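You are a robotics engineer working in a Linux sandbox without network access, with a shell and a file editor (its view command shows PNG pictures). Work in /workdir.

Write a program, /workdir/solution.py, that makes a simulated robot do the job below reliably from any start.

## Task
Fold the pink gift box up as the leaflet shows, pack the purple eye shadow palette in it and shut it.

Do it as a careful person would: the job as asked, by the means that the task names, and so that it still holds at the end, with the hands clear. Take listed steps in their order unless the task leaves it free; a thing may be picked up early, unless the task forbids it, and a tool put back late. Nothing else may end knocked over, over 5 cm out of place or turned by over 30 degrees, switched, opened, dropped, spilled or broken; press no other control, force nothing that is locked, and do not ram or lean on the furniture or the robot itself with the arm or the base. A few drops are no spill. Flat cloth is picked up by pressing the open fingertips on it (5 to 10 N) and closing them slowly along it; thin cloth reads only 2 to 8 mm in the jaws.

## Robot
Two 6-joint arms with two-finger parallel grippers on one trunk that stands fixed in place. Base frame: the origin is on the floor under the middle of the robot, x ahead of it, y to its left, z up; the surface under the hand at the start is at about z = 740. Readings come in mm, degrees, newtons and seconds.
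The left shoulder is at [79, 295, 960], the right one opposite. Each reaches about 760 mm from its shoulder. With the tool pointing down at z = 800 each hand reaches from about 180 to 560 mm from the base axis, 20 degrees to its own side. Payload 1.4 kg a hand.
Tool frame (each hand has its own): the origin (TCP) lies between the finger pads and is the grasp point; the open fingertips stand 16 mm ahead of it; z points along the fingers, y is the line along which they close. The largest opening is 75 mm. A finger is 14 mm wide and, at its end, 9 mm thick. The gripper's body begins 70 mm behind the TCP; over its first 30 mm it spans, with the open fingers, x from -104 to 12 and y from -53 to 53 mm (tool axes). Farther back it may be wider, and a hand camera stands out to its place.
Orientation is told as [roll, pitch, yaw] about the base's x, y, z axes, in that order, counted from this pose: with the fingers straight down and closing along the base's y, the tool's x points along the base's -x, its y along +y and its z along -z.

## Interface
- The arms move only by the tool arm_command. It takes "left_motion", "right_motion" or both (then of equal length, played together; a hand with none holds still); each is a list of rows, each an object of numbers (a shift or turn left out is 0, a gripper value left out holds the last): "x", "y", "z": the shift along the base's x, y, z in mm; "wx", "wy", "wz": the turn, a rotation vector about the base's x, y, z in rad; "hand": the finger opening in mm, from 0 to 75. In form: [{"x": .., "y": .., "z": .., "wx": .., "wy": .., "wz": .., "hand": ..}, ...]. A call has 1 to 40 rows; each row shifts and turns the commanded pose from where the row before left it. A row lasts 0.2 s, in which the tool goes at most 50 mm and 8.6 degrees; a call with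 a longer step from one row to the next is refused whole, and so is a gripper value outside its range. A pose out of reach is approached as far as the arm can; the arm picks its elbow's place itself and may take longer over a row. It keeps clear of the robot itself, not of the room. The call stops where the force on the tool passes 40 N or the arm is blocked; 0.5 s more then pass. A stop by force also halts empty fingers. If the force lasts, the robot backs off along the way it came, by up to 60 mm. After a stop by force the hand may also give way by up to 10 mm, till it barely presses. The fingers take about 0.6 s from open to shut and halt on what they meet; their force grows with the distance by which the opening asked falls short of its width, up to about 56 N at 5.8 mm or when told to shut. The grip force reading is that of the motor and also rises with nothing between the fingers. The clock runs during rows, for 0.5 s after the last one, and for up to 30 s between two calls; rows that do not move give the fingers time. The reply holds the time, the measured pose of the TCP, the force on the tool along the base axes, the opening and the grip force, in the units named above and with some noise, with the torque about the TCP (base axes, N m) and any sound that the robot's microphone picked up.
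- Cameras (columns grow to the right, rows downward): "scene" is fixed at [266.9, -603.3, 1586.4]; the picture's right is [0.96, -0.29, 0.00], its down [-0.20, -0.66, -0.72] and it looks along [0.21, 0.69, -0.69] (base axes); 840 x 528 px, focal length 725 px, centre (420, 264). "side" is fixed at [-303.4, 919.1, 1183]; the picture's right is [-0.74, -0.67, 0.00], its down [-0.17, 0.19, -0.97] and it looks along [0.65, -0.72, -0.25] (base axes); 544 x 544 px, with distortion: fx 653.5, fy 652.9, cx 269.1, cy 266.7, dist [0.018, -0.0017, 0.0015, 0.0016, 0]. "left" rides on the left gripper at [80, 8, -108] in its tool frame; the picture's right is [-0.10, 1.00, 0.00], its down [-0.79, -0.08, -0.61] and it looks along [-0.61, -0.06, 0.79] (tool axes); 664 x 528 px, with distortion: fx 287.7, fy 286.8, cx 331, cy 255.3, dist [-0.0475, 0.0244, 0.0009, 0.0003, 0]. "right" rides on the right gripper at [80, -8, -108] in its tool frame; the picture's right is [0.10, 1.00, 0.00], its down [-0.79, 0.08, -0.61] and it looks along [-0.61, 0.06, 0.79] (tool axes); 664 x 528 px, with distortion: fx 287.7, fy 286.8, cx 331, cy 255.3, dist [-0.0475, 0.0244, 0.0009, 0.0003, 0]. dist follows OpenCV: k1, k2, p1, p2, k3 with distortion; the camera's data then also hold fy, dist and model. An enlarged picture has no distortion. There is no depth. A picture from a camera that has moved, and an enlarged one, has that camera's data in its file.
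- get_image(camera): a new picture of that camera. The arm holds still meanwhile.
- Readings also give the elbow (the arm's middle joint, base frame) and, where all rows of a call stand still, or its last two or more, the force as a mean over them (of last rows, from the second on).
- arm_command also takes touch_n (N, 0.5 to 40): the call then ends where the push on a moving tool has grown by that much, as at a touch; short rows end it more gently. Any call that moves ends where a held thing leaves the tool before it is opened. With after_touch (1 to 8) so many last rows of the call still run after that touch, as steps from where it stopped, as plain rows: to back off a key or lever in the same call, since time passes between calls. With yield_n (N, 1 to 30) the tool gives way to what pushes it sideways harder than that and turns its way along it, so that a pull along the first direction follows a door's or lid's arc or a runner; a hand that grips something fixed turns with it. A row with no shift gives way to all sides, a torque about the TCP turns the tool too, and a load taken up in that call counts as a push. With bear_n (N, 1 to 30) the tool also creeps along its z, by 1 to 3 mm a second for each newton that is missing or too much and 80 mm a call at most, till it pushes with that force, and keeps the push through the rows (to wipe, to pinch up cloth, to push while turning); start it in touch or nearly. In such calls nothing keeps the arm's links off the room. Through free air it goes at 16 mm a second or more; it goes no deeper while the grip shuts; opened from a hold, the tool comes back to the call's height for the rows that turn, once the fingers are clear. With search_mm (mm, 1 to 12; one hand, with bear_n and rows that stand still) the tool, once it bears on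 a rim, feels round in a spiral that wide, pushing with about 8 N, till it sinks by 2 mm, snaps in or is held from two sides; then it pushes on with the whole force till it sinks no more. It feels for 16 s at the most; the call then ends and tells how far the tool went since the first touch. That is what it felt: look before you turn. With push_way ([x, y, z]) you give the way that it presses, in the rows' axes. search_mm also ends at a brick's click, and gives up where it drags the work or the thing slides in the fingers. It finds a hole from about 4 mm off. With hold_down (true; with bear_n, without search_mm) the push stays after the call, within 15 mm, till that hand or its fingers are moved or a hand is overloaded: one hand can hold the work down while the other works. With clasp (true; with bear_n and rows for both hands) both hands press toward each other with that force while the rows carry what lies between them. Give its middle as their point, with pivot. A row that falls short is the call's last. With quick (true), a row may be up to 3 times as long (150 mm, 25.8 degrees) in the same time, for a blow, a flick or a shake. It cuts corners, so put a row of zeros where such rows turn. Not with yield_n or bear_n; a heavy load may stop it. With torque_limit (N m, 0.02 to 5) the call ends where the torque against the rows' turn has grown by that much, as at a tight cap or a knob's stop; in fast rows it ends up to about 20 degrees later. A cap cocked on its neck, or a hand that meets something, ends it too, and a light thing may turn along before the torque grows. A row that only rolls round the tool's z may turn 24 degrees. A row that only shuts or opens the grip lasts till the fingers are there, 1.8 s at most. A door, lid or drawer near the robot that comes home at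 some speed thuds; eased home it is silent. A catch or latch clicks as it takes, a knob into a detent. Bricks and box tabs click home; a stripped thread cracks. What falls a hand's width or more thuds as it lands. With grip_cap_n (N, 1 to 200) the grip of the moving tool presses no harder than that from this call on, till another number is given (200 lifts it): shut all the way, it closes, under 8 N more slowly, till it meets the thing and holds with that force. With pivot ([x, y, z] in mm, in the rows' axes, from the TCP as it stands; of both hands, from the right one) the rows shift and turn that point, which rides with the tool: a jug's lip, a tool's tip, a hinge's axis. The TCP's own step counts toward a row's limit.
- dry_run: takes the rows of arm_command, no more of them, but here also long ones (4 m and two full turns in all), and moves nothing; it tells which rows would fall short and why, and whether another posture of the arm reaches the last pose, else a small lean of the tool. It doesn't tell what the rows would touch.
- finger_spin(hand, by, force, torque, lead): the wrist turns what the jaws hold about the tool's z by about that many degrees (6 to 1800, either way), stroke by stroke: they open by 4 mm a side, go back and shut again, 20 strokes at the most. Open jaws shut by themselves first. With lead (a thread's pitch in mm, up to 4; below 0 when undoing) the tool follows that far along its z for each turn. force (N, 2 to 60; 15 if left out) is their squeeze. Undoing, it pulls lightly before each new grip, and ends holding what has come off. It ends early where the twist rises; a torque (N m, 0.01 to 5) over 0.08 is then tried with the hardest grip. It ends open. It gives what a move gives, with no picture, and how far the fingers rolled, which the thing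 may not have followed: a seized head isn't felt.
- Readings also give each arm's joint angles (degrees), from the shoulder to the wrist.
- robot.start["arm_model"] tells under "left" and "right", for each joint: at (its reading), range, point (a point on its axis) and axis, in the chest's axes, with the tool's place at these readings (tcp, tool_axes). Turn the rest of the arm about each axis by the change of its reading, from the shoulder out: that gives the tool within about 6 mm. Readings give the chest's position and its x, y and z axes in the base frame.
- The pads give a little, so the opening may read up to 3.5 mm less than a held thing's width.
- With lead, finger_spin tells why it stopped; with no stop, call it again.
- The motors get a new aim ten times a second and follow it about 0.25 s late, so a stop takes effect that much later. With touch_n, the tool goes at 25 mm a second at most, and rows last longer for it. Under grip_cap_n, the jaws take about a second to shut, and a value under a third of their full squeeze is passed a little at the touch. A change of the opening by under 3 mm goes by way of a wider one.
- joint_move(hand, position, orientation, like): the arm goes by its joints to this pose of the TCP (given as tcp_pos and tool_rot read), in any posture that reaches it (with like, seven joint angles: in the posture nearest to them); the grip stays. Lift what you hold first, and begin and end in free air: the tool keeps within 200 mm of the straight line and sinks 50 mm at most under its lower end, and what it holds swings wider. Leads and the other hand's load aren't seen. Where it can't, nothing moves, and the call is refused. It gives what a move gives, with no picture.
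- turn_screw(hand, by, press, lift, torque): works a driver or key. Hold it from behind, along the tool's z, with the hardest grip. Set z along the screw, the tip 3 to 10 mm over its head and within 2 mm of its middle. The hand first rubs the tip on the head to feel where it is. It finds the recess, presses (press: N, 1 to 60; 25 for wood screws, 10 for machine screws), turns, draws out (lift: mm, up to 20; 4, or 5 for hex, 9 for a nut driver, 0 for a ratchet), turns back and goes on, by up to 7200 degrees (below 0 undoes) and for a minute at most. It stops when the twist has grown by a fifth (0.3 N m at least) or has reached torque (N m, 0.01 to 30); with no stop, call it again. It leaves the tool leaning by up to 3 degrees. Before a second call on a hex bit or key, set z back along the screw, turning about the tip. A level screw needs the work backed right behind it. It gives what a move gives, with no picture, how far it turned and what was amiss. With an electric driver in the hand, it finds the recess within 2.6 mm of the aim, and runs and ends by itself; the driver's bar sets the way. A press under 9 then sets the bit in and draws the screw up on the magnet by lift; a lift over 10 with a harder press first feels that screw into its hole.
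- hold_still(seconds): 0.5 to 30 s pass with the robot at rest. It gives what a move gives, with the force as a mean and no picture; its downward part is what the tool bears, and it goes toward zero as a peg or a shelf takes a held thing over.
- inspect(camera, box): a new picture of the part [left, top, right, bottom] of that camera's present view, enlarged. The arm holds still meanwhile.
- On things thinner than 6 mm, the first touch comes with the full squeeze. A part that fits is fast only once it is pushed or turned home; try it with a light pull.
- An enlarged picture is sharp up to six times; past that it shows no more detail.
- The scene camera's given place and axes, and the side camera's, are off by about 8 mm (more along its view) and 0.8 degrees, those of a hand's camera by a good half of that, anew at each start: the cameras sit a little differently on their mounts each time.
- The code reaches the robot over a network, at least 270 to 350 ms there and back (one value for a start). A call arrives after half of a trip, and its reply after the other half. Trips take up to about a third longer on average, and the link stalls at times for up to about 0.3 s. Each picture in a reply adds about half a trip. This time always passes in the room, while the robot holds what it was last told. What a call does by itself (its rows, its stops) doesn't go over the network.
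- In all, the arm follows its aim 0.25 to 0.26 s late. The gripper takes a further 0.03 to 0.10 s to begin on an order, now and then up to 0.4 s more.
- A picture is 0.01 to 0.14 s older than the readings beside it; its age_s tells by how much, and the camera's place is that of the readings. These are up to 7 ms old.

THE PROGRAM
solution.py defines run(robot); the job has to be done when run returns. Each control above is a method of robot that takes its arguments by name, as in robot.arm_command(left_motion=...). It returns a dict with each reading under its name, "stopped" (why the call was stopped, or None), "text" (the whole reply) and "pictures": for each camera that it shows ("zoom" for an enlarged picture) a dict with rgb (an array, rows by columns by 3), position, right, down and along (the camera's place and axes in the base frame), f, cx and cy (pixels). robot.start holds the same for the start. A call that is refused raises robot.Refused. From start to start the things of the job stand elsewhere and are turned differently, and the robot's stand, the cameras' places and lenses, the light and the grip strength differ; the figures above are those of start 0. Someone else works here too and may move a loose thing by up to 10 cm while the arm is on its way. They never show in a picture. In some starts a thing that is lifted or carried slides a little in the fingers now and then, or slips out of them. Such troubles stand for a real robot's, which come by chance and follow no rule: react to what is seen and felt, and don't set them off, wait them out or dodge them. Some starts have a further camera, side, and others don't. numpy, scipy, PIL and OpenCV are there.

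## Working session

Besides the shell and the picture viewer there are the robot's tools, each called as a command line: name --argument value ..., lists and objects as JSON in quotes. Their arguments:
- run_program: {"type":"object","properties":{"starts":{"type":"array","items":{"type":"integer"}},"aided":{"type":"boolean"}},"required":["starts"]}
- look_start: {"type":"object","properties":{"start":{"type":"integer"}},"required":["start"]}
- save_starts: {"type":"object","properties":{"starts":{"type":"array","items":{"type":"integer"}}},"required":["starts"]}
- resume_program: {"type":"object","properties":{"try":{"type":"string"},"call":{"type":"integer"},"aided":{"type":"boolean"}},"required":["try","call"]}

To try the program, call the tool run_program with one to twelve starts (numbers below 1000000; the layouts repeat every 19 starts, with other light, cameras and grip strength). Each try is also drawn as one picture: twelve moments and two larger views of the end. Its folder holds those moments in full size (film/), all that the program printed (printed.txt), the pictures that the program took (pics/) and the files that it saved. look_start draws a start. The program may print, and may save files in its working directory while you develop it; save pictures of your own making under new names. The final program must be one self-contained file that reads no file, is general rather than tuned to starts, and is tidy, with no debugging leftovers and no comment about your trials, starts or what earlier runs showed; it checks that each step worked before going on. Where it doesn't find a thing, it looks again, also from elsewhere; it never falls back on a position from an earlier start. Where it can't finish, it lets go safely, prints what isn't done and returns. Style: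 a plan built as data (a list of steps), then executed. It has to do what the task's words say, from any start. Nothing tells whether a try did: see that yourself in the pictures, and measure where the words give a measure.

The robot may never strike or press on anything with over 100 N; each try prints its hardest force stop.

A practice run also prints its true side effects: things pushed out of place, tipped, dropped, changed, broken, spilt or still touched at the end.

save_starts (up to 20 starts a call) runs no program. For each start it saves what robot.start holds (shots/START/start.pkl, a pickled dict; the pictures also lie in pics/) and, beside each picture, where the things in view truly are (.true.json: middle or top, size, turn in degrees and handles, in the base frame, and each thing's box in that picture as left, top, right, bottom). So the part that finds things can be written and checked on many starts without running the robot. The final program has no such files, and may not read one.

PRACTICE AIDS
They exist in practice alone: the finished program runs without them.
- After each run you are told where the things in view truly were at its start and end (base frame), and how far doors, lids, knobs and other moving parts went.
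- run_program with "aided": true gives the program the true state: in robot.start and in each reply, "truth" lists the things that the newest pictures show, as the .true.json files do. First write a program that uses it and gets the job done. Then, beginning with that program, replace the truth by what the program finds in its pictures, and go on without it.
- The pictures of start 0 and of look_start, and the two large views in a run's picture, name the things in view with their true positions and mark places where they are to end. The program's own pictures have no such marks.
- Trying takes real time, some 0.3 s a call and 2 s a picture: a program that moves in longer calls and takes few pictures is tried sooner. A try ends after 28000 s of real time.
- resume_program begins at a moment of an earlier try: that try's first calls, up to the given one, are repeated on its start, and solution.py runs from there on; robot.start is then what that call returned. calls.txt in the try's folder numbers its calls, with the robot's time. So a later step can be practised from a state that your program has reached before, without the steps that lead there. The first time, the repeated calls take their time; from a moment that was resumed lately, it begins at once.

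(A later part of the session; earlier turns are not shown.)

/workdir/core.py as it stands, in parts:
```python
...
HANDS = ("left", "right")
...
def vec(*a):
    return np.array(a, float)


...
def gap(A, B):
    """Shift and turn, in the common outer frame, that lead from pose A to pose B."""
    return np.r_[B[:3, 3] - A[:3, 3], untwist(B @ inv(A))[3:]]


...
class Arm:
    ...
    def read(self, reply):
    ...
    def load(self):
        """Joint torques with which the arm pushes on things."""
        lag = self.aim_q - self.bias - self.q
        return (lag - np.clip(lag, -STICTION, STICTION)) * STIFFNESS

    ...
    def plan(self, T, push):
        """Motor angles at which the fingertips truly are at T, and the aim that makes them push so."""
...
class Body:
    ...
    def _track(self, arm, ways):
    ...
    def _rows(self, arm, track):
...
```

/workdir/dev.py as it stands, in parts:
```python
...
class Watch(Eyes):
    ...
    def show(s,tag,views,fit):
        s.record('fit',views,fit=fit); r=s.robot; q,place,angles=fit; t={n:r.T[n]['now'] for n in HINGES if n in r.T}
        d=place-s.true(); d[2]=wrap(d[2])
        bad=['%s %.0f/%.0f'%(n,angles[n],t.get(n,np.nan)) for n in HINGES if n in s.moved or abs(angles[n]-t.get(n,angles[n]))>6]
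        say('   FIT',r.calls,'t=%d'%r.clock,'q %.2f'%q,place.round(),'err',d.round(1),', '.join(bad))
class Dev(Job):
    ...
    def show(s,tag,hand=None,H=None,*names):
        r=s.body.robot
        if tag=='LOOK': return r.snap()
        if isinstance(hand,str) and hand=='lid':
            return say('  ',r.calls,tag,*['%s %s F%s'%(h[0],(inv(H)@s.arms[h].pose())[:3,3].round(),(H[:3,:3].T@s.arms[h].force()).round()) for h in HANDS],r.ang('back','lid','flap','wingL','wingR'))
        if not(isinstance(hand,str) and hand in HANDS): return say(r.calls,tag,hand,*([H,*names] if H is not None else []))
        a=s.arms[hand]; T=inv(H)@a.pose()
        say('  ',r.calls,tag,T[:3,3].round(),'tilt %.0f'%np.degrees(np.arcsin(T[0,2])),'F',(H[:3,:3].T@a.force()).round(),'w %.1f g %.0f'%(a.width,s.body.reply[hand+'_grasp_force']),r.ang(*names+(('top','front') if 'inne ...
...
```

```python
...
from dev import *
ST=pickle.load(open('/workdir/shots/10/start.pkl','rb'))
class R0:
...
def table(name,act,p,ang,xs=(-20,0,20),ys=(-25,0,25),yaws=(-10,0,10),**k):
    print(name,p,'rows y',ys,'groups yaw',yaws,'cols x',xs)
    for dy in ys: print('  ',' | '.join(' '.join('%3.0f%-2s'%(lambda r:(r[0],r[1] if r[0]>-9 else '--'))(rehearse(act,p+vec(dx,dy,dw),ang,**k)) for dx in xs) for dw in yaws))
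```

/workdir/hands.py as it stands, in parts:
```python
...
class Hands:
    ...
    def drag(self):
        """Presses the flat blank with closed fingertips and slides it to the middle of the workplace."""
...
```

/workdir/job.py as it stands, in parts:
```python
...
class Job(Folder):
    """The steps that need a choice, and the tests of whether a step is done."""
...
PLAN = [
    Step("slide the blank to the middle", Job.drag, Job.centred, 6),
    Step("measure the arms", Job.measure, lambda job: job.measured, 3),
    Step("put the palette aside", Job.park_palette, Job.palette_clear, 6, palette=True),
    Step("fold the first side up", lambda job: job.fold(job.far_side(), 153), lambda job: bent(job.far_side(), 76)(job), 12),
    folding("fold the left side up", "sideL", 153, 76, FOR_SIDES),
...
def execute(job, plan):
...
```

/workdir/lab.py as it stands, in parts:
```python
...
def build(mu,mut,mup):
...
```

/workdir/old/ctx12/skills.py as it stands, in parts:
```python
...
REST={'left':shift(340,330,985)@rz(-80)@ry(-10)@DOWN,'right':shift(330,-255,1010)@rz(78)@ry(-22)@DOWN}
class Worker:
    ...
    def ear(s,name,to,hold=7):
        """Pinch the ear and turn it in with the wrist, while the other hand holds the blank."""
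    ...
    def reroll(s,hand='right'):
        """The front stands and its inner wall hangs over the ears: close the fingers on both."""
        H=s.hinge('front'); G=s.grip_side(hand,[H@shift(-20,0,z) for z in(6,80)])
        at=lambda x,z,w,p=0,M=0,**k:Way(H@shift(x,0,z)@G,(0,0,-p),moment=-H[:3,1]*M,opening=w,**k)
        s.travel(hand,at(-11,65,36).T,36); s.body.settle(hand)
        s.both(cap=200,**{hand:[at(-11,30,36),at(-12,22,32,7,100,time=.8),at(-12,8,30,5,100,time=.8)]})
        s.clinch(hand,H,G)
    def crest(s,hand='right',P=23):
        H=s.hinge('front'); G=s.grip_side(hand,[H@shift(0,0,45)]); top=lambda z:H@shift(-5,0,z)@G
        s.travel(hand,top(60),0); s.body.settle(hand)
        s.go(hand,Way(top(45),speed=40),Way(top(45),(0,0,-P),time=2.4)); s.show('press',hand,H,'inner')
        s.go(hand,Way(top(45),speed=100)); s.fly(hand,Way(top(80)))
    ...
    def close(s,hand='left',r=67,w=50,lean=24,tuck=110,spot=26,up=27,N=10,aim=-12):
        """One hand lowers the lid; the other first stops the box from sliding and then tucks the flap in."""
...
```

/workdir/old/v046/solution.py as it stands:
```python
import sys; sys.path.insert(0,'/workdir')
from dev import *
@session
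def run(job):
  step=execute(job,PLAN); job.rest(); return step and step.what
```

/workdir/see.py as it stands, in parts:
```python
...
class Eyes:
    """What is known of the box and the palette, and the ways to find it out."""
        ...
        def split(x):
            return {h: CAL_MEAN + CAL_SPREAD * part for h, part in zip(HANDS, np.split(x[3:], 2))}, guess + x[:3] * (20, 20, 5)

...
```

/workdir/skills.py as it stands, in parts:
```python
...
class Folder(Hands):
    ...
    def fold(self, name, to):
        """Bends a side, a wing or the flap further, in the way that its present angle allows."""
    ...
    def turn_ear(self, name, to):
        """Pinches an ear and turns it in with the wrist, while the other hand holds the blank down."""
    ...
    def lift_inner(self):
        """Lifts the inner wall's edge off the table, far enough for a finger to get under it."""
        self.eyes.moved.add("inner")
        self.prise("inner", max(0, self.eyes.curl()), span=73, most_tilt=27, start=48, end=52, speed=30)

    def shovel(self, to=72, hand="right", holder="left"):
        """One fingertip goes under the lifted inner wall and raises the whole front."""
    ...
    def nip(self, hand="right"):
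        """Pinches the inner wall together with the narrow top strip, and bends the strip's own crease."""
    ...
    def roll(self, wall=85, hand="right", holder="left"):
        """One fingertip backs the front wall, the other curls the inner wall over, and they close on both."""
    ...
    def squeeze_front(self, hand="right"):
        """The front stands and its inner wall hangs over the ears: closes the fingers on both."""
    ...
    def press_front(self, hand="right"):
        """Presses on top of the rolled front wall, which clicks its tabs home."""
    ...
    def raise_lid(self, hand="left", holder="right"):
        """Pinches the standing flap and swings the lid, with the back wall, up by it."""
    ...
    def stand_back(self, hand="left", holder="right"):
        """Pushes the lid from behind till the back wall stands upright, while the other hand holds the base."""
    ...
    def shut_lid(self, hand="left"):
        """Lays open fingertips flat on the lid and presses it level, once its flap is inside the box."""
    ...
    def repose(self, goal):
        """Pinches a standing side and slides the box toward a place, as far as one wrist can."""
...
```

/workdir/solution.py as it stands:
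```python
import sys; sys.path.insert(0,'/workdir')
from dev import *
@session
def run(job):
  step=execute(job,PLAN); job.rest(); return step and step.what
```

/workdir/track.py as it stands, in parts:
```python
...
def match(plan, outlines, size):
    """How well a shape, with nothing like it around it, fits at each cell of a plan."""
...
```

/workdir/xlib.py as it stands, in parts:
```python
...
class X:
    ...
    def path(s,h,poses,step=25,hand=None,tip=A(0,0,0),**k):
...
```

```bash
cd /workdir && cat old/ctx12/skills.py
```

```text
from see import *
OTHER={'left':'right','right':'left'}
FLAPS={'sideR':((76.5,0),0,43),'sideL':((-76.5,0),180,43),'wingR':((72,163),0,35),'wingL':((-72,163),180,35),'flap':((0,202.5),90,34.2),'inner':((0,-103),-90,44),'front':((0,-56.6),-90,48),'back':((0,56.6),90,146)}
way=lambda a:vec(cosd(a),0,sind(a))
def stance(p,plates,lean=(0,0)):
    """Fingertips at p, their wide edge toward a heading, the hand leaning by a vector of degrees."""
    return twist(np.r_[p,-lean[1],lean[0],0])@rz(plates)@DOWN
REST={'left':shift(340,330,985)@rz(-80)@ry(-10)@DOWN,'right':shift(330,-255,1010)@rz(78)@ry(-22)@DOWN}
class Worker:
    def __init__(s,body,eyes): s.body,s.eyes,s.arms=body,eyes,body.arms
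    def show(s,*a): pass
    def go(s,hand,*ways,cap=None): return s.body.move(cap,**{hand:list(ways)})
    def fly(s,hand,*ways,cap=None): return s.body.free(cap,**{hand:list(ways)})
    def both(s,cap=None,**ways):
        if not s.body.move(cap,**ways): raise Trouble('a move was stopped')
    def hinge(s,name):
        (x,y),turn,_=FLAPS[name]
        return s.eyes.base()@shift(x,y,CARD/2)@rz(turn)
    def grip_side(s,hand,poses,options=(90,-90)):
        arm=s.arms[hand]
        return max((rz(g)@DOWN for g in options),key=lambda G:min(arm.margin(T@G) for T in poses))
    def route(s,hand,T,opening=None):
        """Up, over (turning the wrist the way its range allows) and down to T."""
        arm=s.arms[hand]; a,b=arm.goal,T; Z=np.zeros(6); height=815 if s.eyes.angle('back')<10 else 900
        near=np.linalg.norm(gap(a,b)[:2])<25 and np.linalg.norm(gap(a,b)[3:])<40
        def top(P):
            for pull in np.arange(0,.3,.02):
                U=shift(*(arm.root[:2,3]-P[:2,3])*pull,max(0,height-P[2,3]))@P
                for out in(0,20,40,60):
                    if arm.margin(shift(out)@U)>1: return shift(out)@U
            raise Trouble('no way for the %s arm'%hand)
        ways=[]
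        if not near:
            a,b=top(a),top(b); qa,qb=arm.plan(a,Z)[0],arm.plan(b,Z)[0]
            ways=[Way(a,speed=150)]
            n=int(np.abs(qb-qa).max()//15)+1
            for u in np.arange(1,n+1)/n:
                q=qa+u*(qb-qa); ways.append(Way(top(arm.true_pose(q,arm.levers(q)[1])),opening=opening,speed=200))
        return ways+[Way(T,opening=opening,speed=120)]
    def travel(s,hand,T,opening=None):
        if not s.fly(hand,*s.route(hand,T,opening)): raise Trouble('the %s arm was stopped on its way'%hand)
    def can_pass(s,hand,first,*poses):
        try: return s.body.allows(hand,s.route(hand,first)+list(map(Way,poses)))
        except Trouble: return False
    def rest(s):
        for h in sorted(HANDS,key=lambda h:-s.arms[h].goal[2,3]):
            if np.abs(gap(s.arms[h].goal,REST[h])).max()>.5: s.travel(h,REST[h],75)
    def withdraw(s):
        """Bring both hands to rest, from wherever they are."""
        for _ in range(3):
            try: return s.rest()
            except (Trouble,s.body.robot.Refused) as e: s.show('TROUBLE',e); s.let_go()
        s.rest()
    def look(s,*moved): s.withdraw(); s.eyes.look(*moved)
    def let_go(s):
        """Ease off, open the fingers and draw both hands back."""
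        for h,arm in s.arms.items():
            T=arm.pose()
            if T[2,3]>900: continue
            s.go(h,Way(T,speed=100),Way(T,opening=min(75,arm.width+22),time=.6),cap=200)
            up=max((T@shift(z=-40),shift(z=40)@T,T@shift(z=-20)),key=lambda U:min(2,arm.margin(U)))
            s.fly(h,Way(up))
    def drag(s,P=8):
        """Press the flat blank with closed fingertips and slide it to the middle of the workplace."""
        B=s.eyes.base(); d=np.r_[CENTRE-apply(B,MIDDLE)[:2],0]
        def options():
            for hand,arm in s.arms.items():
                for y in(0,78,150,-78):
                    p=apply(B,(0,y,CARD)); out=heading(p-arm.root[:3,3])
                    for lean in(0,12,24):
                        T=shift(*p)@rz(out)@ry(-lean)@DOWN
                        yield min(20,*[arm.margin(shift(*u*d+(0,0,z))@T) for u in(0,1) for z in(-15,60)])-lean/4-abs(y-40)/20,hand,T
        for _,hand,T in sorted(options(),key=lambda o:-o[0]):
            if s.can_pass(hand,shift(z=45)@T,T,shift(*d)@T): break
        else: raise Trouble('no hand reaches the blank')
        arm=s.arms[hand]; before=s.eyes.box
        s.travel(hand,shift(z=45)@T,0)
        if s.eyes.find_blank(('scene',)) and np.linalg.norm((s.eyes.box-before)[:2])>25: return
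        for _ in range(2):
            s.both(**{hand:[Way(T),Way(T,(0,0,-P))]}); T[2,3]=arm.pose()[2,3]
        s.show('press',hand,B)
        pull=.45*P*d/np.linalg.norm(d)-(0,0,P)
        s.go(hand,Way(T,pull),Way(shift(*d)@T,pull)); s.show('dragged',hand,B); T=arm.pose()
        s.go(hand,Way(T,speed=100)); s.fly(hand,Way(shift(z=40)@T,speed=100))
    def survey(s,n=8):
        """Look at the flat blank from many postures, to learn where the hands truly are."""
        pick=np.random.RandomState(1); s.eyes.shots,s.eyes.touches=[],[]
        for hand,middle in(('left',(365,130)),('right',(365,50))):
            arm=s.arms[hand]; poses=[]
            while len(poses)<n:
                T=shift(*middle+pick.uniform(-70,70,2),pick.uniform(790,850))@rx(pick.uniform(-30,30))@ry(pick.uniform(-25,10))@rz(pick.uniform(-130,130))@DOWN
                camera=T@arm.mount; seen=camera[:2,3]-camera[:2,2]*(camera[2,3]-TABLE)/camera[2,2]*.6
                if arm.margin(T)>10 and camera[2,3]>850 and camera[0,3]>230 and np.linalg.norm(seen-CENTRE)<130: poses.append(T)
            for T in sorted(poses,key=lambda T:arm.solve(T)[5]):
                s.travel(hand,T,75); s.eyes.survey(hand)
            s.rest()
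        s.eyes.calibrate(); s.rest()
        for hand in HANDS: s.eyes.survey(hand,CROP[hand])
        for hand in HANDS: s.touch(hand); s.rest()
        return s.eyes.calibrate()
    def touch(s,hand):
        """Feel the height of the flat blank, lightly and then hard."""
        arm=s.arms[hand]; p=apply(s.eyes.base(),MIDDLE)+(10,-55,CARD)
        T=shift(*p)@rz(heading(p-arm.root[:3,3]))@ry(-12)@DOWN
        s.travel(hand,shift(z=15)@T,0); s.both(**{hand:[Way(T,speed=40)]})
        for P in(6,12,22):
            s.both(**{hand:[Way(T,(0,0,-P))]}); s.eyes.touches.append((hand,arm.q.copy(),arm.strain())); s.show('holder',hand,s.eyes.base())
        s.go(hand,Way(T,speed=100)); s.fly(hand,Way(shift(z=20)@T,speed=100))
    def prise(s,hand,name,rest,P=23,fx=3,top=90,speed=35,span0=76,most=48,first=38):
        """One fingertip stands on the card, the other takes the flap's edge and rolls it up."""
        D=FLAPS[name][2]; H=s.hinge(name); arm=s.arms[hand]; level=-2.3; error=0
        span=lambda a,t,w,z=1.5:H@shift(a,0,z)@ry(-t-error)@shift(8+w/2)@G
        down=lambda p,x=0:H[:3,:3]@vec(x,0,-p); at=lambda x:apply(H,[x,0,1.5])
        edge=D*cosd(rest); a=edge-span0; lift=max(D*sind(rest)-1,0); w0=span0-1
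        G=s.grip_side(hand,[H@shift(a+30,0,z)@ry(-t) for z,t in((1.5,0),(20,min(42,most)))])
        most=next((t for t in range(most,20,-3) if arm.margin(span(a+5,t,45),np.r_[down(18),0,0,0])>2),20)
        def hook(a,phi):
            E=vec(D*cosd(phi)+1.5*sind(phi)-a,D*sind(phi)-1.5*cosd(phi)-1.5); d=np.linalg.norm(E)
            t=min(most,heading(E)-np.degrees(np.arcsin(lift/d)))
            return t,E@(cosd(t),sind(t))-8
        s.travel(hand,span(a,level,w0,12+lift),w0)
        s.both(**{hand:[Way(span(a,level,w0,1),speed=30),Way(span(a,level,w0,1),down(12),at=at(a+32))]})
        error=np.clip(np.degrees(np.arcsin(H[:3,0]@arm.pose()[:3,2]))-level,-3,3); s.show('down %.1f'%error,hand,H,name)
        near=span(a,level,edge-8-a)
        s.go(hand,Way(span(a,level,w0),down(16),at=at(a+12)),Way(span(a,level,w0),down(16),opening=0,at=at(a+12)),Way(near,down(16),at=at(a+9),time=1.2),cap=7)
        least=max(0,round(hook(edge-8-arm.width,top)[1]-8)) if name=='flap' and rest>5 else 0
        for _ in range(2):
            if s.go(hand,Way(near,down(P,-fx),at=at(a+6)),Way(near,down(P,-fx),opening=least,at=at(a+6),time=.4),cap=15 if rest<5 else 12): break
        s.show('shut',hand,H,name)
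        if arm.width<span0-24: raise Trouble('the fingers missed the edge')
        a=edge-8-arm.width
        angles=np.linspace(3,first,4) if rest<5 else np.linspace(rest+3,top,6)
        s.go(hand,*[Way(span(a,t,w),down(min(P-1,11/sind(max(t,5))),-fx),at=at(a+2),speed=speed) for t,w in(hook(a,phi) for phi in angles)]); s.show('roll',hand,H,name)
        T=arm.pose()
        s.go(hand,Way(arm.goal,arm.push,opening=75),Way(T,speed=100),cap=200)
        s.fly(hand,Way(shift(z=25)@T,speed=100),Way(span(-25,0,75,55),speed=100))
    def crease(s,hand,name,rest,to,hold=8,a=-50,P=20,tilt=20,spot=26):
        """One fingertip stands on the card while the other draws the half-raised flap over toward it."""
        D=FLAPS[name][2]; H=s.hinge(name); arm=s.arms[hand]; R=H[:3,:3]; a=max(a,D*cosd(rest)-76)
        G=s.grip_side(hand,[H@shift(a+30,0,1.5)@ry(-t) for t in(0,tilt)])
        span=lambda t,w,z=1.5:H@shift(a,0,z)@ry(-t)@shift(8+w/2)@G
        def draw(phi,clear=0,**k):
            t=np.interp(phi,(min(rest,65),min(rest,65)+35),(3,tilt)); foot=-1.5*way(phi+90)-vec(a,0,1.5)
            r=min(D,-(foot@way(t+90))/(way(phi)@way(t+90))); w=min(75,max((foot+x*way(phi))@way(t) for x in(r,D))-8+clear)
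            share=np.interp(phi,(90,160),(0,.25))
            return Way(span(t,w),R@vec(-1,0,-np.interp(phi,(50,75),(P,15))),opening=round(w),at=apply(H,[a+2+share*(w+6),0,1.5]),**k)
        start=draw(rest,14)
        s.travel(hand,shift(z=D+8)@start.T,start.opening)
        s.both(cap=200,**{hand:[Way(start.T,speed=50),start]})
        s.both(**{hand:[start,draw(rest,time=1)]+[draw(phi,time=.8) for phi in np.linspace(rest,to,7)[1:]]}); s.show('over',hand,H,name)
        s.body.wait(hold); back=.58*to
        s.go(hand,*[draw(phi,time=.4) for phi in np.linspace(to,back,4)[1:]],draw(back,12,time=.4))
        T=draw(back,12).T; s.go(hand,Way(T,speed=100)); s.fly(hand,Way(T@shift(z=-48),speed=100))
    def fold(s,name,to):
        rest=max(0,s.eyes.angle(name))
        if rest<33: s.prise('left',name,rest)
        else: s.crease('left',name,rest,to)
    def hover(s,hand,xy,lean):
        """Closed fingertips come to stand just over a point of the blank."""
        B=s.eyes.base(); arm=s.arms[hand]
        T=max((B@stance((*xy,CARD+1),h,lean) for h in(0,180)),key=arm.margin)
        s.travel(hand,shift(z=10)@T,0); return T
    def shut(s,hand,T,start):
        """Close the fingers gently on a standing piece of card."""
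        s.go(hand,Way(T,opening=start),Way(T,opening=9,time=.8),Way(T,opening=0,time=.4),cap=200)
    def ear_poses(s,B,name,side=87):
        sx,sy=(1 if name[-1]=='R' else -1),(1 if name[0]=='b' else -1)
        H=B@shift(sx*76.5,sy*53.2,CARD/2)@ry(sx*(90-side))
        return lambda psi,g,z=19:H@rz(sy*(90+sx*psi))@shift(52 if g and sy>0 else 42,0,z)@rz(g)@DOWN
    def ear(s,name,to,hold=7):
        """Pinch the ear and turn it in with the wrist, while the other hand holds the blank."""
        hand='left' if name[0]=='b' else 'right'; other=OTHER[hand]; arm=s.arms[hand]; B=s.eyes.base(); pose=s.ear_poses(B,name); rest=s.eyes.angle(name)+2
        out=shift(*B[:3,0]*(1 if name[-1]=='R' else -1)*32*sind(87-s.eyes.angle('side'+name[-1])))
        g=max((0,180),key=lambda g:min(arm.margin(pose(p,g)) for p in np.linspace(rest,to,9)))
        K=s.hover(other,*(((0,-120),(0,-20)) if name[0]=='b' else((25,150),(0,20))))
        s.travel(hand,out@pose(rest,g,58),36); s.body.settle(hand,2)
        s.shut(hand,out@pose(rest,g),36); s.show('pinch',hand,B,name,'side'+name[-1])
        s.both(**{other:[Way(K,speed=40),Way(K,(0,0,-12))],hand:[Way(out@pose(rest,g),time=1.2),Way(pose(rest,g))]+[Way(pose(p,g),speed=100) for p in np.linspace(rest+18,to,9)]}); s.show('bent',hand,B,name,'side'+name[-1]); s.show('holder',other,B)
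        s.body.wait(hold); back=.58*to+3
        s.go(hand,*[Way(pose(p,g),speed=100) for p in np.linspace(to-10,back,5)])
        s.body.free(**{other:[Way(K,speed=100),Way(shift(z=10)@K)],hand:[Way(pose(back,g),opening=26,time=.6),Way(pose(back,g,58),speed=100)]})
    def lift_inner(s):
        s.prise('left','inner',max(0,s.eyes.angle('inner')+s.eyes.angle('top')),span0=73,most=27,first=48,top=52,speed=30)
    def shovel(s,hand='right',to=72,hold=5,t=50):
        """One fingertip goes under the lifted inner wall and raises the whole front."""
        H=s.hinge('front'); arm=s.arms[hand]; other=OTHER[hand]; R=H[:3,:3]; curl=s.eyes.angle('inner')+s.eyes.angle('top')
        G=s.grip_side(hand,[H@shift(x,0,z)@ry(t) for x,z in((100,10),(0,70))])
        tip=lambda x,z,**k:Way(H@shift(x,0,z)@ry(t)@shift(-27)@G,**k)
        def arc(a,m,**k):
            g=a+curl+.6*m; p=43.1*way(a)+6.6*way(a+.3*m)+18*way(g)-1.5*way(g+90)
            return tip(p[0],max(p[2],5),push=R@way(a+90+.4*(g-a))*11.6*m/np.interp(g,(35,50,130),(85,67,63)),**k)
        K=s.hover(other,(0,2),(0,25)); P=vec(0,0,-20)
        s.travel(hand,tip(106,14).T,54); s.body.settle(hand,1.5)
        s.both(**{other:[Way(K,speed=40),Way(K,P)],hand:[tip(103,4.6,push=(0,0,-2))]}); s.show('holder',other,s.eyes.base())
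        W=[tip(76,4.6,push=R@vec(-1,0,-1),time=.8)]+[arc(a,min(a,.425*a+7.5),time=.6) for a in np.linspace(8,to,9)]
        s.both(**{hand:W,other:[Way(K,P-w.push[:3]*vec(.4,.4,0),time=w.time) for w in W]}); s.show('up',hand,H,'inner','fearL','fearR')
        s.body.wait(hold); rest=.575*(to-13)
        s.both(**{hand:[arc(a,a-rest,time=.6) for a in np.linspace(to,rest,4)[1:]],other:[Way(K,P,time=1.8)]})
        s.body.free(**{hand:[Way(shift(*R@vec(45,0,8))@arm.goal,speed=100)],other:[Way(K,speed=100),Way(shift(z=10)@K)]})
    def nip(s,hand='right',to=124,hold=5,deep=-1,P=20):
        """Pinch the inner wall together with the narrow top strip, and bend the strip's own crease."""
        H=s.hinge('front'); R=H[:3,:3]; arm=s.arms[hand]; front=s.eyes.angle('front'); d=front+s.eyes.angle('top')+s.eyes.angle('inner')
        G=s.grip_side(hand,[H@shift(35,0,z)@ry(90-d) for d,z in((d,30),(100,15))])@shift(8)
        pin=lambda a,d,r=0:H@shift(*43.1*way(a))@ry(90-d)@shift(z=r-deep)@G
        turn=lambda a,d,p,**k:Way(pin(a,d),R@vec(.1*p,0,-p),moment=-H[:3,1]*20*p,**k)
        to=next((t for t in range(to,90,-2) if arm.margin(pin(12,t),turn(12,t,P).push)>2),90)
        s.travel(hand,pin(front,d,56),32); s.go(hand,Way(pin(front,d,16))); s.body.settle(hand)
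        s.shut(hand,pin(front,d),32); s.show('pinch',hand,H,'inner')
        if arm.width<.7: raise Trouble('the fingers missed the inner wall')
        s.both(**{hand:[turn(front-8,d+6,.6*P)]+[turn(a,t,p,speed=70) for a,t,p in zip((25,15,10,10),np.linspace(d+15,to,4),(.8*P,P,P,.8*P))]}); s.show('bent %d'%to,hand,H,'inner')
        s.body.wait(hold); d=min(front+58,102)
        s.go(hand,Way(pin(front-4,d),(0,0,-1),speed=70),Way(pin(front-4,d),opening=40,time=.6))
        s.fly(hand,Way(pin(front,d,56),speed=100))
    def roll(s,hand='right',spot=26,h=29,wall=85,last=135,lean=4,leave=112):
        """One fingertip backs the front wall, the other curls the inner wall over, and they close on both."""
        H=s.hinge('front'); other=OTHER[hand]; R=H[:3,:3]; N='inner','fearL','fearR','sideL','sideR'; top0=s.eyes.angle('top'); start=top0+s.eyes.angle('inner')
        G=s.grip_side(hand,[H@shift(x,0,z)@ry(t) for x,z,t in((50,40,50),(0,15,0))])
        cross=lambda p,f:p[0]*f[2]-p[2]*f[0]; P=vec(0,0,-20)
        grip=lambda A,t,w:H@shift(*A)@ry(t)@shift(w/2)@G
        def touch(a,curl):
            top=top0+(88-top0)*min(1,max(0,curl-start)/45)
            return 43.1*way(a)+6.6*way(a+top)+spot*way(a+curl)-1.5*way(a+curl+90)
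        def both_tips(A,t,w,fA,fB,time=.5): return Way(grip(A,t,w),np.r_[R@(fA+fB),R@np.cross(way(180-t)*w/2,fA-fB)],opening=round(w),time=time)
        def held(W): s.both(**{hand:W,other:[Way(K,P-w.push[:3]*vec(.4,.4,0),time=w.time) for w in W]}); s.show('curl',hand,H,*N)
        back=lambda x,z:vec(x,0,z)+40*way(128)
        def hold(a,M):
            B=h*way(a)-1.5*way(a+90); A=B+40*way(128); share=np.interp(a,(74,85),(0,.8))
            return both_tips(A,52,40,way(a+start+90)*(1-share)*M/55,vec(-1,0,-.2)*share*M/h,.7)
        def curled(curl):
            A=touch(wall,curl); d=A-h*way(wall)+1.5*way(wall+90); t=max(lean,heading((-d[0],d[2]))); w=(d@way(wall+90))/cosd(t-90+wall)
            fA=way(wall+curl+90)*min(1,(curl-start)/50)*230/spot; n=max(0,190-cross(A,fA))/((A-w*way(180-t))@way(wall))
            return both_tips(A,t,w,fA,n*(way(wall+90)-way(wall)*np.interp(curl,(95,120),(.2,.55))))
        s.travel(hand,grip(back(72,25),52,40),40); s.body.settle(hand,1.5)
        K=s.hover(other,(0,2),(0,25)); s.both(cap=200,**{other:[Way(K,speed=40),Way(K,P)]})
        held([Way(grip(back(44,24),52,40),time=.8),hold(64,70),hold(74,135),hold(wall,190)])
        held([curled(c) for c in np.linspace(start+8,leave,5)])
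        s.go(other,Way(K,speed=100)); s.fly(other,Way(K@shift(z=-50)),Way(shift(*R@vec(-50,0,0))@K@shift(z=-50),speed=150))
        s.go(hand,*[curled(c) for c in np.linspace(leave,last,3)[1:]],Way(H@shift(-12,0,8)@G,(0,0,-5),moment=-H[:3,1]*100,opening=30,time=.8)); s.show('curl',hand,H,*N)
        s.clinch(hand,H,G)
    def clinch(s,hand,H,G,widths=(20,13,9,13,9,13)):
        arm=s.arms[hand]
        for w in widths:
            s.go(hand,Way(H@shift(1.5-max(w,9.6)/2,0,6)@G,opening=w,time=.8))
        s.show('clinch',hand,H,'inner')
        s.go(hand,Way(arm.goal,opening=24,time=1)); s.fly(hand,Way(shift(z=70)@arm.goal))
    def reroll(s,hand='right'):
        """The front stands and its inner wall hangs over the ears: close the fingers on both."""
        H=s.hinge('front'); G=s.grip_side(hand,[H@shift(-20,0,z) for z in(6,80)])
        at=lambda x,z,w,p=0,M=0,**k:Way(H@shift(x,0,z)@G,(0,0,-p),moment=-H[:3,1]*M,opening=w,**k)
        s.travel(hand,at(-11,65,36).T,36); s.body.settle(hand)
        s.both(cap=200,**{hand:[at(-11,30,36),at(-12,22,32,7,100,time=.8),at(-12,8,30,5,100,time=.8)]})
        s.clinch(hand,H,G)
    def crest(s,hand='right',P=23):
        H=s.hinge('front'); G=s.grip_side(hand,[H@shift(0,0,45)]); top=lambda z:H@shift(-5,0,z)@G
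        s.travel(hand,top(60),0); s.body.settle(hand)
        s.go(hand,Way(top(45),speed=40),Way(top(45),(0,0,-P),time=2.4)); s.show('press',hand,H,'inner')
        s.go(hand,Way(top(45),speed=100)); s.fly(hand,Way(top(80)))
    def lid_push(s,hand):
        """Way points of open fingertips on the outside of the lid: the upper one leads, then both lie flat on it."""
        H=s.hinge('back'); R=H[:3,:3]
        G=s.grip_side(hand,[H@shift(x,0,z)@ry(t) for x,z,t in((150,40,45),(20,110,45),(-40,45,0))])
        def push(b,d,r,F=0,drag=0,clear=0,at=None,w=40,**k):
            on=lambda r:H@shift(*42.8*way(b)+r*way(d)-(1.5+clear)*way(d+90))
            return Way(on(r)@ry(min(180-d,45))@shift(8+w/2)@G,R@(way(d+90)-drag*way(d))*F,at=on(at or r)[:3,3],opening=w,**k)
        return H,push
    def raise_lid(s,hand='left',to=55,hold=3,flex=10):
        """Pinch the standing flap and swing the lid with the back wall up by it."""
        H=s.hinge('back'); R=H[:3,:3]; arm=s.arms[hand]; other=OTHER[hand]; N='back','lid','flap','bearL','bearR'; flap=s.eyes.angle('flap')
        at=lambda b,f,r=14:H@ry(-b)@shift(145.9)@ry(90-f)@shift(z=r)
        G=s.grip_side(hand,[at(0,flap),at(to,flap-flex)])
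        swing=lambda b,M,**k:Way(at(b,flap-flex*min(1,b/60))@G,R@way(b+90)*M/146,**k)
        to=next(b for b in range(to,30,-3) if arm.margin(swing(b,200).T,swing(b,200).push)>3)
        s.travel(hand,at(0,flap,55)@G,40); s.shut(hand,at(0,flap)@G,40); s.show('pinch',hand,H,*N)
        K=s.hover(other,(0,0),(0,-26)); s.both(**{other:[Way(K,speed=40),Way(K,(0,0,-14))]})
        s.both(**{hand:[swing(b,200,speed=80) for b in np.linspace(8,to,6)]}); s.show('up %d'%to,hand,H,*N)
        s.body.wait(hold)
        rest=.52*to
        s.both(**{hand:[swing(b,0,speed=80) for b in np.linspace(to,rest,4)[1:]]+[Way(at(rest,flap)@G,opening=40,time=.6)]})
        s.body.free(**{hand:[Way(at(rest,flap,50)@G,speed=100)],other:[Way(K,speed=100),Way(K@shift(z=-50),speed=100)]}); s.show('free',hand,H,*N)
    def stand_back(s,hand='left',hold=8):
        """Push the lid from behind till the back wall stands upright, while the other hand holds the base."""
        H,push=s.lid_push(hand); other=OTHER[hand]; N='back','lid','flap','bearL','bearR'; back,lid=map(s.eyes.angle,N[:2])
        far=lambda b:np.interp(b,(45,85),(92,70)); tip=lambda b,*a,over=0,**k:push(b,b+lid+over,far(b),*a,w=0,**k)
        start=tip(back,clear=15).T
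        s.travel(hand,start@shift(z=-25),0); K=s.hover(other,(0,0),(0,-26))
        s.both(**{other:[Way(K,speed=40),Way(K,(0,0,-14))],hand:[Way(start)]})
        s.both(**{hand:[tip(b,min(220,6*(b-back))/(43+far(b)),.3,time=.6) for b in np.linspace(back,90,7)]+[tip(90,2.5,.3,over=8,time=.6)]}); s.show('upright',hand,H,*N)
        s.body.wait(hold)
        s.both(**{hand:[tip(b,(b-50)/25,time=.6) for b in(80,65,50)]+[tip(50,clear=15)]})
        s.body.free(**{hand:[Way(s.arms[hand].goal@shift(z=-25),speed=100)],other:[Way(K,speed=100),Way(K@shift(z=-50),speed=100)]}); s.show('free',hand,H,*N)
    def close(s,hand='left',r=67,w=50,lean=24,tuck=110,spot=26,up=27,N=10,aim=-12):
        """One hand lowers the lid; the other first stops the box from sliding and then tucks the flap in."""
        H,push=s.lid_push(hand); R=H[:3,:3]; other=OTHER[hand]; names='back','lid','flap'; rb=s.body.robot; back,lid,flap=map(s.eyes.angle,names)
        J=s.grip_side(other,[H@shift(-121,0,5)@ry(-45),H@shift(-110,0,70)@ry(-lean)])
        stop=H@shift(-121,0,4.2)@ry(-45)@J; P=vec(0,0,-14); start=push(back,back+lid,r,clear=15,w=w).T
        lag=lambda h:R.T@gap(s.arms[h].pose(),s.arms[h].goal)[:3]
        slope=lambda:heading(-(R.T@s.arms[hand].pose()[:3,2])[[2,0]])
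        def play(tag,**W):
            s.both(cap=200,**W); s.show(tag,'e=%.1f'%slope(),*[lag(h).round()[::2] for h in(hand,other)],*[(R.T@s.arms[h].force()).round()[::2] for h in(hand,other)],*[rb.T[n]['now'] for n in names])
        def iron(e,N,M,forward,**k): return push(90,180-e,r,N,(sind(e)-forward/N)/cosd(e),at=M/N,w=w,**k)
        def flap_tip(e,f,F,clear=0,spot=spot,**k):
            d=180-e; p=42.8*way(90)+103.1*way(d)+spot*way(d+f)-(1.5+clear)*way(d+f+90)
            return Way(H@shift(*p)@ry(-lean)@shift(-8)@J,R@way(aim)*F,**k)
        s.travel(other,shift(*R@vec(-6,0,10))@stop,0); s.body.settle(other); s.travel(hand,start@shift(z=-35),w)
        s.both(**{other:[Way(stop,speed=40),Way(stop,P)],hand:[Way(start)]})
        W=[push(b,b+lid,r,min(200,4.5*(b-back))/(43+r),.45,w=w,time=.7) for b in np.linspace(back,90,4)[1:]]
        play('lower',**{hand:W+[iron(e,n,M,f,time=.9) for e,n,M,f in((min(76,82-lid),3.8,255,3.3),(min(60,70-lid),3.6,240,2.3),(45,4,225,1.8),(35,6,220,2),(up,N,220,2.2))]})
        s.go(other,Way(stop,speed=100)); s.fly(other,Way(shift(*R@vec(-20,0,30))@stop,speed=100),flap_tip(up,flap,0,12,speed=120)); s.body.settle(other)
        need=lambda f:4.2*(f-flap)/spot; angles=np.linspace(flap,tuck,4); F=need(tuck)
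        play('tuck',**{other:[flap_tip(up,f,need(f),time=.7) for f in angles],hand:[iron(up,N,170,2.2+.5*need(f),time=.7) for f in angles]})
        for _ in range(3):
            if lag(other)[0]<1.5: break
            F+=min(2.5,.5*lag(other)[0]); play('more',**{other:[flap_tip(up,tuck,F,time=.6)],hand:[iron(up,N,170,2.2+.5*F,time=.6)]})
        for extra in(.5,2.5,4.5):
            play('sink',**{other:[flap_tip(e,tuck,F+extra,spot=p,time=.8) for e,p in((22,spot),(17,spot-5))],hand:[iron(e,N,240,2.2+.5*F,time=.8) for e in(21,14.5)]})
            if slope()<17: break
        else: raise Trouble('the flap did not go in')
        play('in',**{other:[flap_tip(17,tuck-8,0,spot=spot-8,time=.8),flap_tip(17,tuck-8,0,15,spot=spot-25,time=.6)],hand:[iron(12,N,330,2,time=.8),iron(9,N,380,1.5,time=.6)]})
        play('home',**{hand:[iron(3,12,550,1,time=.8),iron(0,16,850,0,time=.8)]})
        s.body.wait(10); s.show('held',hand,H,*names)
        s.go(hand,push(90,180,r,w=w,speed=100)); s.fly(hand,push(90,180,r,w=w,clear=45)); s.show('free',hand,H,*names)
    def repose(s,goal):
        """Pinch a standing side and slide the box toward a pose, as far as one wrist can."""
        now=s.eyes.box; turn=wrap(goal[2]-now[2]); a,b=(apply(flat(p),MIDDLE) for p in(now,goal)); options=[]
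        moves=[shift(*a+u*(b-a))@rz(u*turn)@shift(*-a) for u in np.linspace(0,1,21)]
        for name in('sideL','sideR'):
            rest=s.eyes.angle(name)
            for hand,arm in s.arms.items():
                for g in(90,-90):
                    G=s.hinge(name)@ry(90-min(90,rest+4))@shift(z=24)@rz(g)@DOWN; path=[]
                    if rest<50 or arm.margin(G@shift(z=-40))<4: continue
                    for T in(shift(z=3)@M@G for M in moves):
                        if min(arm.margin(T),arm.margin(T@shift(z=-40)))<4 or path and abs(arm.solve(T)[5]-arm.solve(path[-1])[5])>60: break
                        path.append(T)
                    for n in range(len(path),2,-5): options.append((n+min(map(arm.margin,path[:n]))/100,hand,G,path[:n]))
        for _,hand,G,path in sorted(options,key=lambda o:-o[0]):
            if s.can_pass(hand,G@shift(z=-35),G,*path[::3],path[-1],path[-1]@shift(z=-40)): break
        else: raise Trouble('no hand can move the box')
        s.travel(hand,G@shift(z=-35),40); s.shut(hand,G,40)
        if s.arms[hand].width<.7: raise Trouble('the fingers missed the side')
        T=shift(z=-3)@path[-1]
        s.both(**{hand:[Way(T,speed=100) for T in path]}); s.body.settle(hand,2)
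        s.go(hand,Way(T,time=.4),Way(T,opening=40,time=.6)); s.fly(hand,Way(T@shift(z=-40),speed=100))
        M=moves[len(path)-1]@flat(now); s.eyes.box=vec(M[0,3],M[1,3],heading(M[:2,0]))
    def palette_grips(s,place):
        """Ways for the right hand to hold a palette that lies so, the most upright first."""
        arm=s.arms['right']; P=flat(place)
        for lean in(0,10,-10,20,-18,30):
            for g in(0,180):
                G=rz(g)@shift(z=4+abs(lean)/8)@ry(-lean)@DOWN
                if min(arm.margin(shift(z=z)@P@G) for z in(0,50))>4: yield lean,G
    def carry(s,goal,floor=0,opening=66):
        """Pick the palette up across its width and lay it down elsewhere."""
        hand='right'; arm=s.arms[hand]; src=flat(s.eyes.palette)
        pairs=[(G,flat(goal)@shift(z=floor)@rz(k)) for _,G in s.palette_grips(s.eyes.palette) for k in(0,180)]
        for G,dst in pairs:
            if min(arm.margin(shift(z=z)@dst@G) for z in(0,60))>3 and all(s.can_pass(hand,shift(z=45)@P@G,P@G) for P in(src,dst)): break
        else: raise Trouble('the palette is out of reach')
        s.travel(hand,shift(z=35)@src@G,75); s.body.settle(hand); s.both(cap=25,**{hand:[Way(src@G),Way(src@G,opening=0,time=1)]}); s.show('grip',hand,src)
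        if not 48<arm.width<58: raise Trouble('the fingers missed the palette')
        s.travel(hand,shift(z=55)@dst@G); s.body.settle(hand); s.go(hand,Way(dst@G,speed=40),Way(dst@G,opening=opening,time=.8),cap=200)
        s.fly(hand,Way(shift(z=60)@dst@G,speed=80)); s.eyes.palette=goal
```

```bash
cd /workdir && export OMP_NUM_THREADS=1 OPENBLAS_NUM_THREADS=1 && cat > /tmp/eq.py <<'EOF'
import sys,pickle
new=sys.argv[1]=='new'
sys.path.insert(0,'/workdir' if new else '/workdir/old/ctx12')
from job import *
ST=pickle.load(open('/workdir/shots/10/start.pkl','rb'))
class R0:
    start=ST; Refused=Trouble; calls=0
    class T0(dict):
        def __missing__(s,k): return {'now':0}
    T=T0()
    def dry_run(s,**k): return dict(text='')
REC=[]
class Ghost(Body):
    def move(s,cap=None,**ways):
        rec={}
        for h,w in ways.items():
            arm=s.arms[h]; _,st=s._rows(arm,s._track(arm,w)); rec[h]=[(x.T,x.push,x.opening,x.speed,x.time) for x in w]
            arm.goal,arm.push,arm.opening,arm.aim_q,arm.drag=st[-1]; arm.q=arm.plan(arm.goal,arm.push)[0]; arm.width=s.w
        REC.append((cap,rec)); return True
    def wait(s,t): REC.append((t,{}))
    def settle(s,*a,**k): REC.append(('settle',{}))
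def rehearse(act,box,ang,w=56,pal=None):
    b=Ghost(R0()); b.w=w; e=Eyes(b); e.box=vec(*box); e.angles={**dict.fromkeys(['sideL','sideR','fearL','fearR','bearL','bearR','front','top','inner','back','lid','flap','wingL','wingR'],0),**ang}; e.palette=pal; j=Job(b,e)
    for h in HANDS: b.arms[h].goal=REST[h]; b.arms[h].aim_q=b.arms[h].q=b.arms[h].plan(REST[h],np.zeros(6))[0]; b.arms[h].opening=75
    del REC[:]; act(j); return list(REC)
S,E,F,G=(382,113,45),(336,46,19),(370,108,-13),(376,50,-5)
up=dict(sideL=80,sideR=82)
def pick(a,b): return a if new else b
cases={
 'prise0':(lambda j:j.fold('sideL',153),S,{},66),
 'prise12':(lambda j:j.fold('sideR',153),S,{'sideR':12},64),
 'crease':(lambda j:j.fold('sideR',153),S,{'sideR':50},64),
 'crease70':(lambda j:j.fold('wingL',160),G,{'wingL':70},64),
 'flap':(lambda j:j.fold('flap',115),G,{'flap':13},64),
 'flap2':(lambda j:j.fold('flap',115),G,{'flap':51},64),
 **{n:(lambda j,n=n:pick(lambda:j.turn_ear(n,135),lambda:j.ear(n,135))(),E if n[0]=='f' else F,up,3) for n in('fearL','fearR','bearL','bearR')},
 'inner':(lambda j:j.lift_inner(),F,up,62),
 'shovel':(lambda j:j.shovel(),F,{**up,'inner':14},62),
 'nip':(lambda j:pick(lambda:j.nip(),lambda:j.nip(to=118))(),G,{**up,'front':47.5,'inner':14,'top':4},3),
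 'roll':(lambda j:j.roll(),G,{**up,'front':38,'inner':10.87,'top':53.13},3),
 'reroll':(lambda j:pick(lambda:j.squeeze_front(),lambda:j.reroll())(),G,up,3),
 'crest':(lambda j:pick(lambda:j.press_front(),lambda:j.crest())(),G,up,3),
 'raise':(lambda j:j.raise_lid(),G,{**up,'flap':64},3),
 'stand':(lambda j:j.stand_back(),G,{**up,'flap':64,'back':21,'lid':1},3),
 'close':(lambda j:pick(lambda:j.shut_lid(),lambda:j.close())(),G,{**up,'flap':64,'back':47,'lid':2},3),
 'repose':(lambda j:j.repose(vec(*E)),S,up,3),
 'drag':(lambda j:(setattr(j.eyes,'find_blank',lambda *a:False),j.drag()),(454,136,-83),{},3),
}
out={}
for k,c in cases.items():
    try: out[k]=rehearse(*c)
    except Exception as e:
        import traceback; print(k,traceback.format_exc()[-400:])
pickle.dump(out,open('/tmp/eq_%s.pkl'%sys.argv[1],'wb'))
EOF
cd /tmp && python eq.py old; python eq.py new; cat > /tmp/eq2.py <<'EOF'
import sys,pickle; sys.path.insert(0,'/workdir')
from core import *
np.set_printoptions(suppress=True,precision=1,linewidth=170)
a,b=(pickle.load(open('/tmp/eq_%s.pkl'%k,'rb')) for k in('old','new'))
for k in a:
    if k not in b: continue
    print('==',k,len(a[k]),len(b[k]))
    for i,((ca,ra),(cb,rb)) in enumerate(zip(a[k],b[k])):
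        if ca!=cb or set(ra)!=set(rb): print('  ',i,'cap',ca,cb,list(ra),list(rb)); continue
        for h in ra:
            if len(ra[h])!=len(rb[h]): print('  ',i,h,'len',len(ra[h]),len(rb[h]))
            for n,(x,y) in enumerate(zip(ra[h],rb[h])):
                d=gap(x[0],y[0]); p=y[1]-x[1]
                if np.abs(d).max()>.3 or np.abs(p[:3]).max()>.1 or np.abs(p[3:]).max()>3 or (x[2] is None)!=(y[2] is None) or (x[2] is not None and abs(x[2]-y[2])>.2) or x[3:]!=y[3:]: print('  ',i,h,n,d,p,x[2:],y[2:])
EOF
python /tmp/eq2.py
```

```text
== prise0 7 7
== prise12 7 7
== crease 7 7
== crease70 7 7
== flap 7 7
== flap2 7 7
== fearL 8 8
== fearR 8 8
== bearL 8 8
== bearR 8 8
== inner 7 7
== shovel 8 8
== nip 8 8
== roll 17 19
   12 right 0 [-0.1 -1.7  0.   0.   0.   0. ] [0. 0. 0. 0. 0. 0.] (13, 60, 0.8) (5.5, 60, 0.8)
   14 right 0 [-0.1 -1.7  0.   0.   0.   0. ] [0. 0. 0. 0. 0. 0.] (13, 60, 0.8) (5.5, 60, 0.8)
   15 right 0 [-0.1 -1.7  0.   0.  -0.  -0. ] [0. 0. 0. 0. 0. 0.] (24, 60, 1) (9, 60, 0.8)
   16 right 0 [  0.   0. -70.   0.  -0.  -0.] [0. 0. 0. 0. 0. 0.] (None, 60, 0) (13, 60, 0.8)
== reroll 11 13
   6 right 0 [-0.1 -1.7  0.   0.   0.   0. ] [0. 0. 0. 0. 0. 0.] (13, 60, 0.8) (5.5, 60, 0.8)
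   8 right 0 [-0.1 -1.7  0.   0.   0.   0. ] [0. 0. 0. 0. 0. 0.] (13, 60, 0.8) (5.5, 60, 0.8)
   9 right 0 [-0.1 -1.7  0.   0.   0.   0. ] [0. 0. 0. 0. 0. 0.] (24, 60, 1) (9, 60, 0.8)
   10 right 0 [  0.   0. -70.   0.   0.   0.] [0. 0. 0. 0. 0. 0.] (None, 60, 0) (13, 60, 0.8)
== crest 5 5
== raise 8 8
== stand 7 7
== close 15 16
   8 cap 200 None ['right', 'left'] ['right', 'left']
   9 cap 200 None ['right', 'left'] ['right', 'left']
   10 cap 200 None ['right', 'left'] ['right', 'left']
   11 cap 200 None ['left'] ['right']
   12 cap 10 None [] ['left']
   13 cap None 2 ['left'] []
   14 left 0 [  0.  -0. -45.   0.   0.   0.] [0. 0. 0. 0. 0. 0.] (50, 60, 0) (50, 100, 0)
== repose 6 6
== drag 6 6
```

```bash
cd /workdir && cat > build.py <<'EOF'
"""Joins the modules into one file: python build.py [target]"""
import re,sys,ast
HEAD='''"""Folds the pink gift box, packs the purple eye shadow palette in it and shuts it.

The work is the list of steps in PLAN, at the end of this file. Each step is tried till the
hands' cameras show that it is done. Lengths are in mm, angles in degrees, forces in newtons;
a pose is a 4 x 4 matrix, a place is (x, y, heading) on the table.
"""
'''
TITLES={'core':None,'vis':'The box and how it looks in a picture','track':'Finding the box and the palette in pictures','see':'Looking','hands':'Moving the hands','skills':'Folding and packing','job':'The plan'}
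out=HEAD
for name,title in TITLES.items():
    lines=[l for l in open('/workdir/%s.py'%name).read().split('\n') if not re.match(r'from \w+ import \*|\s*(self|job)\.show\(|\s*def show\(',l)]
    text='\n'.join(lines).strip('\n')
    out+=(text if title is None else '\n\n\n# ---- %s ----\n\n'%title+text)
out=re.sub(r'\n{4,}','\n\n\n',out)+'\n'
ast.parse(out); assert '.show(' not in out
open(sys.argv[1] if len(sys.argv)>1 else '/workdir/solution.py','w').write(out)
print(len(out.split('\n')),'lines')
EOF
python build.py /tmp/built.py && python -c "
import sys; sys.path.insert(0,'/tmp'); import built; print(len(built.PLAN))"; python -m pyflakes /tmp/built.py 2>&1 | head
cat > stub.py <<'EOF'
import sys; sys.path.insert(0,'/workdir')
from dev import *
@session
def run(job):
    execute(job,PLAN)
EOF
cp stub.py solution.py
```

```text
1717 lines
21
python3.13: No module named pyflakes
```

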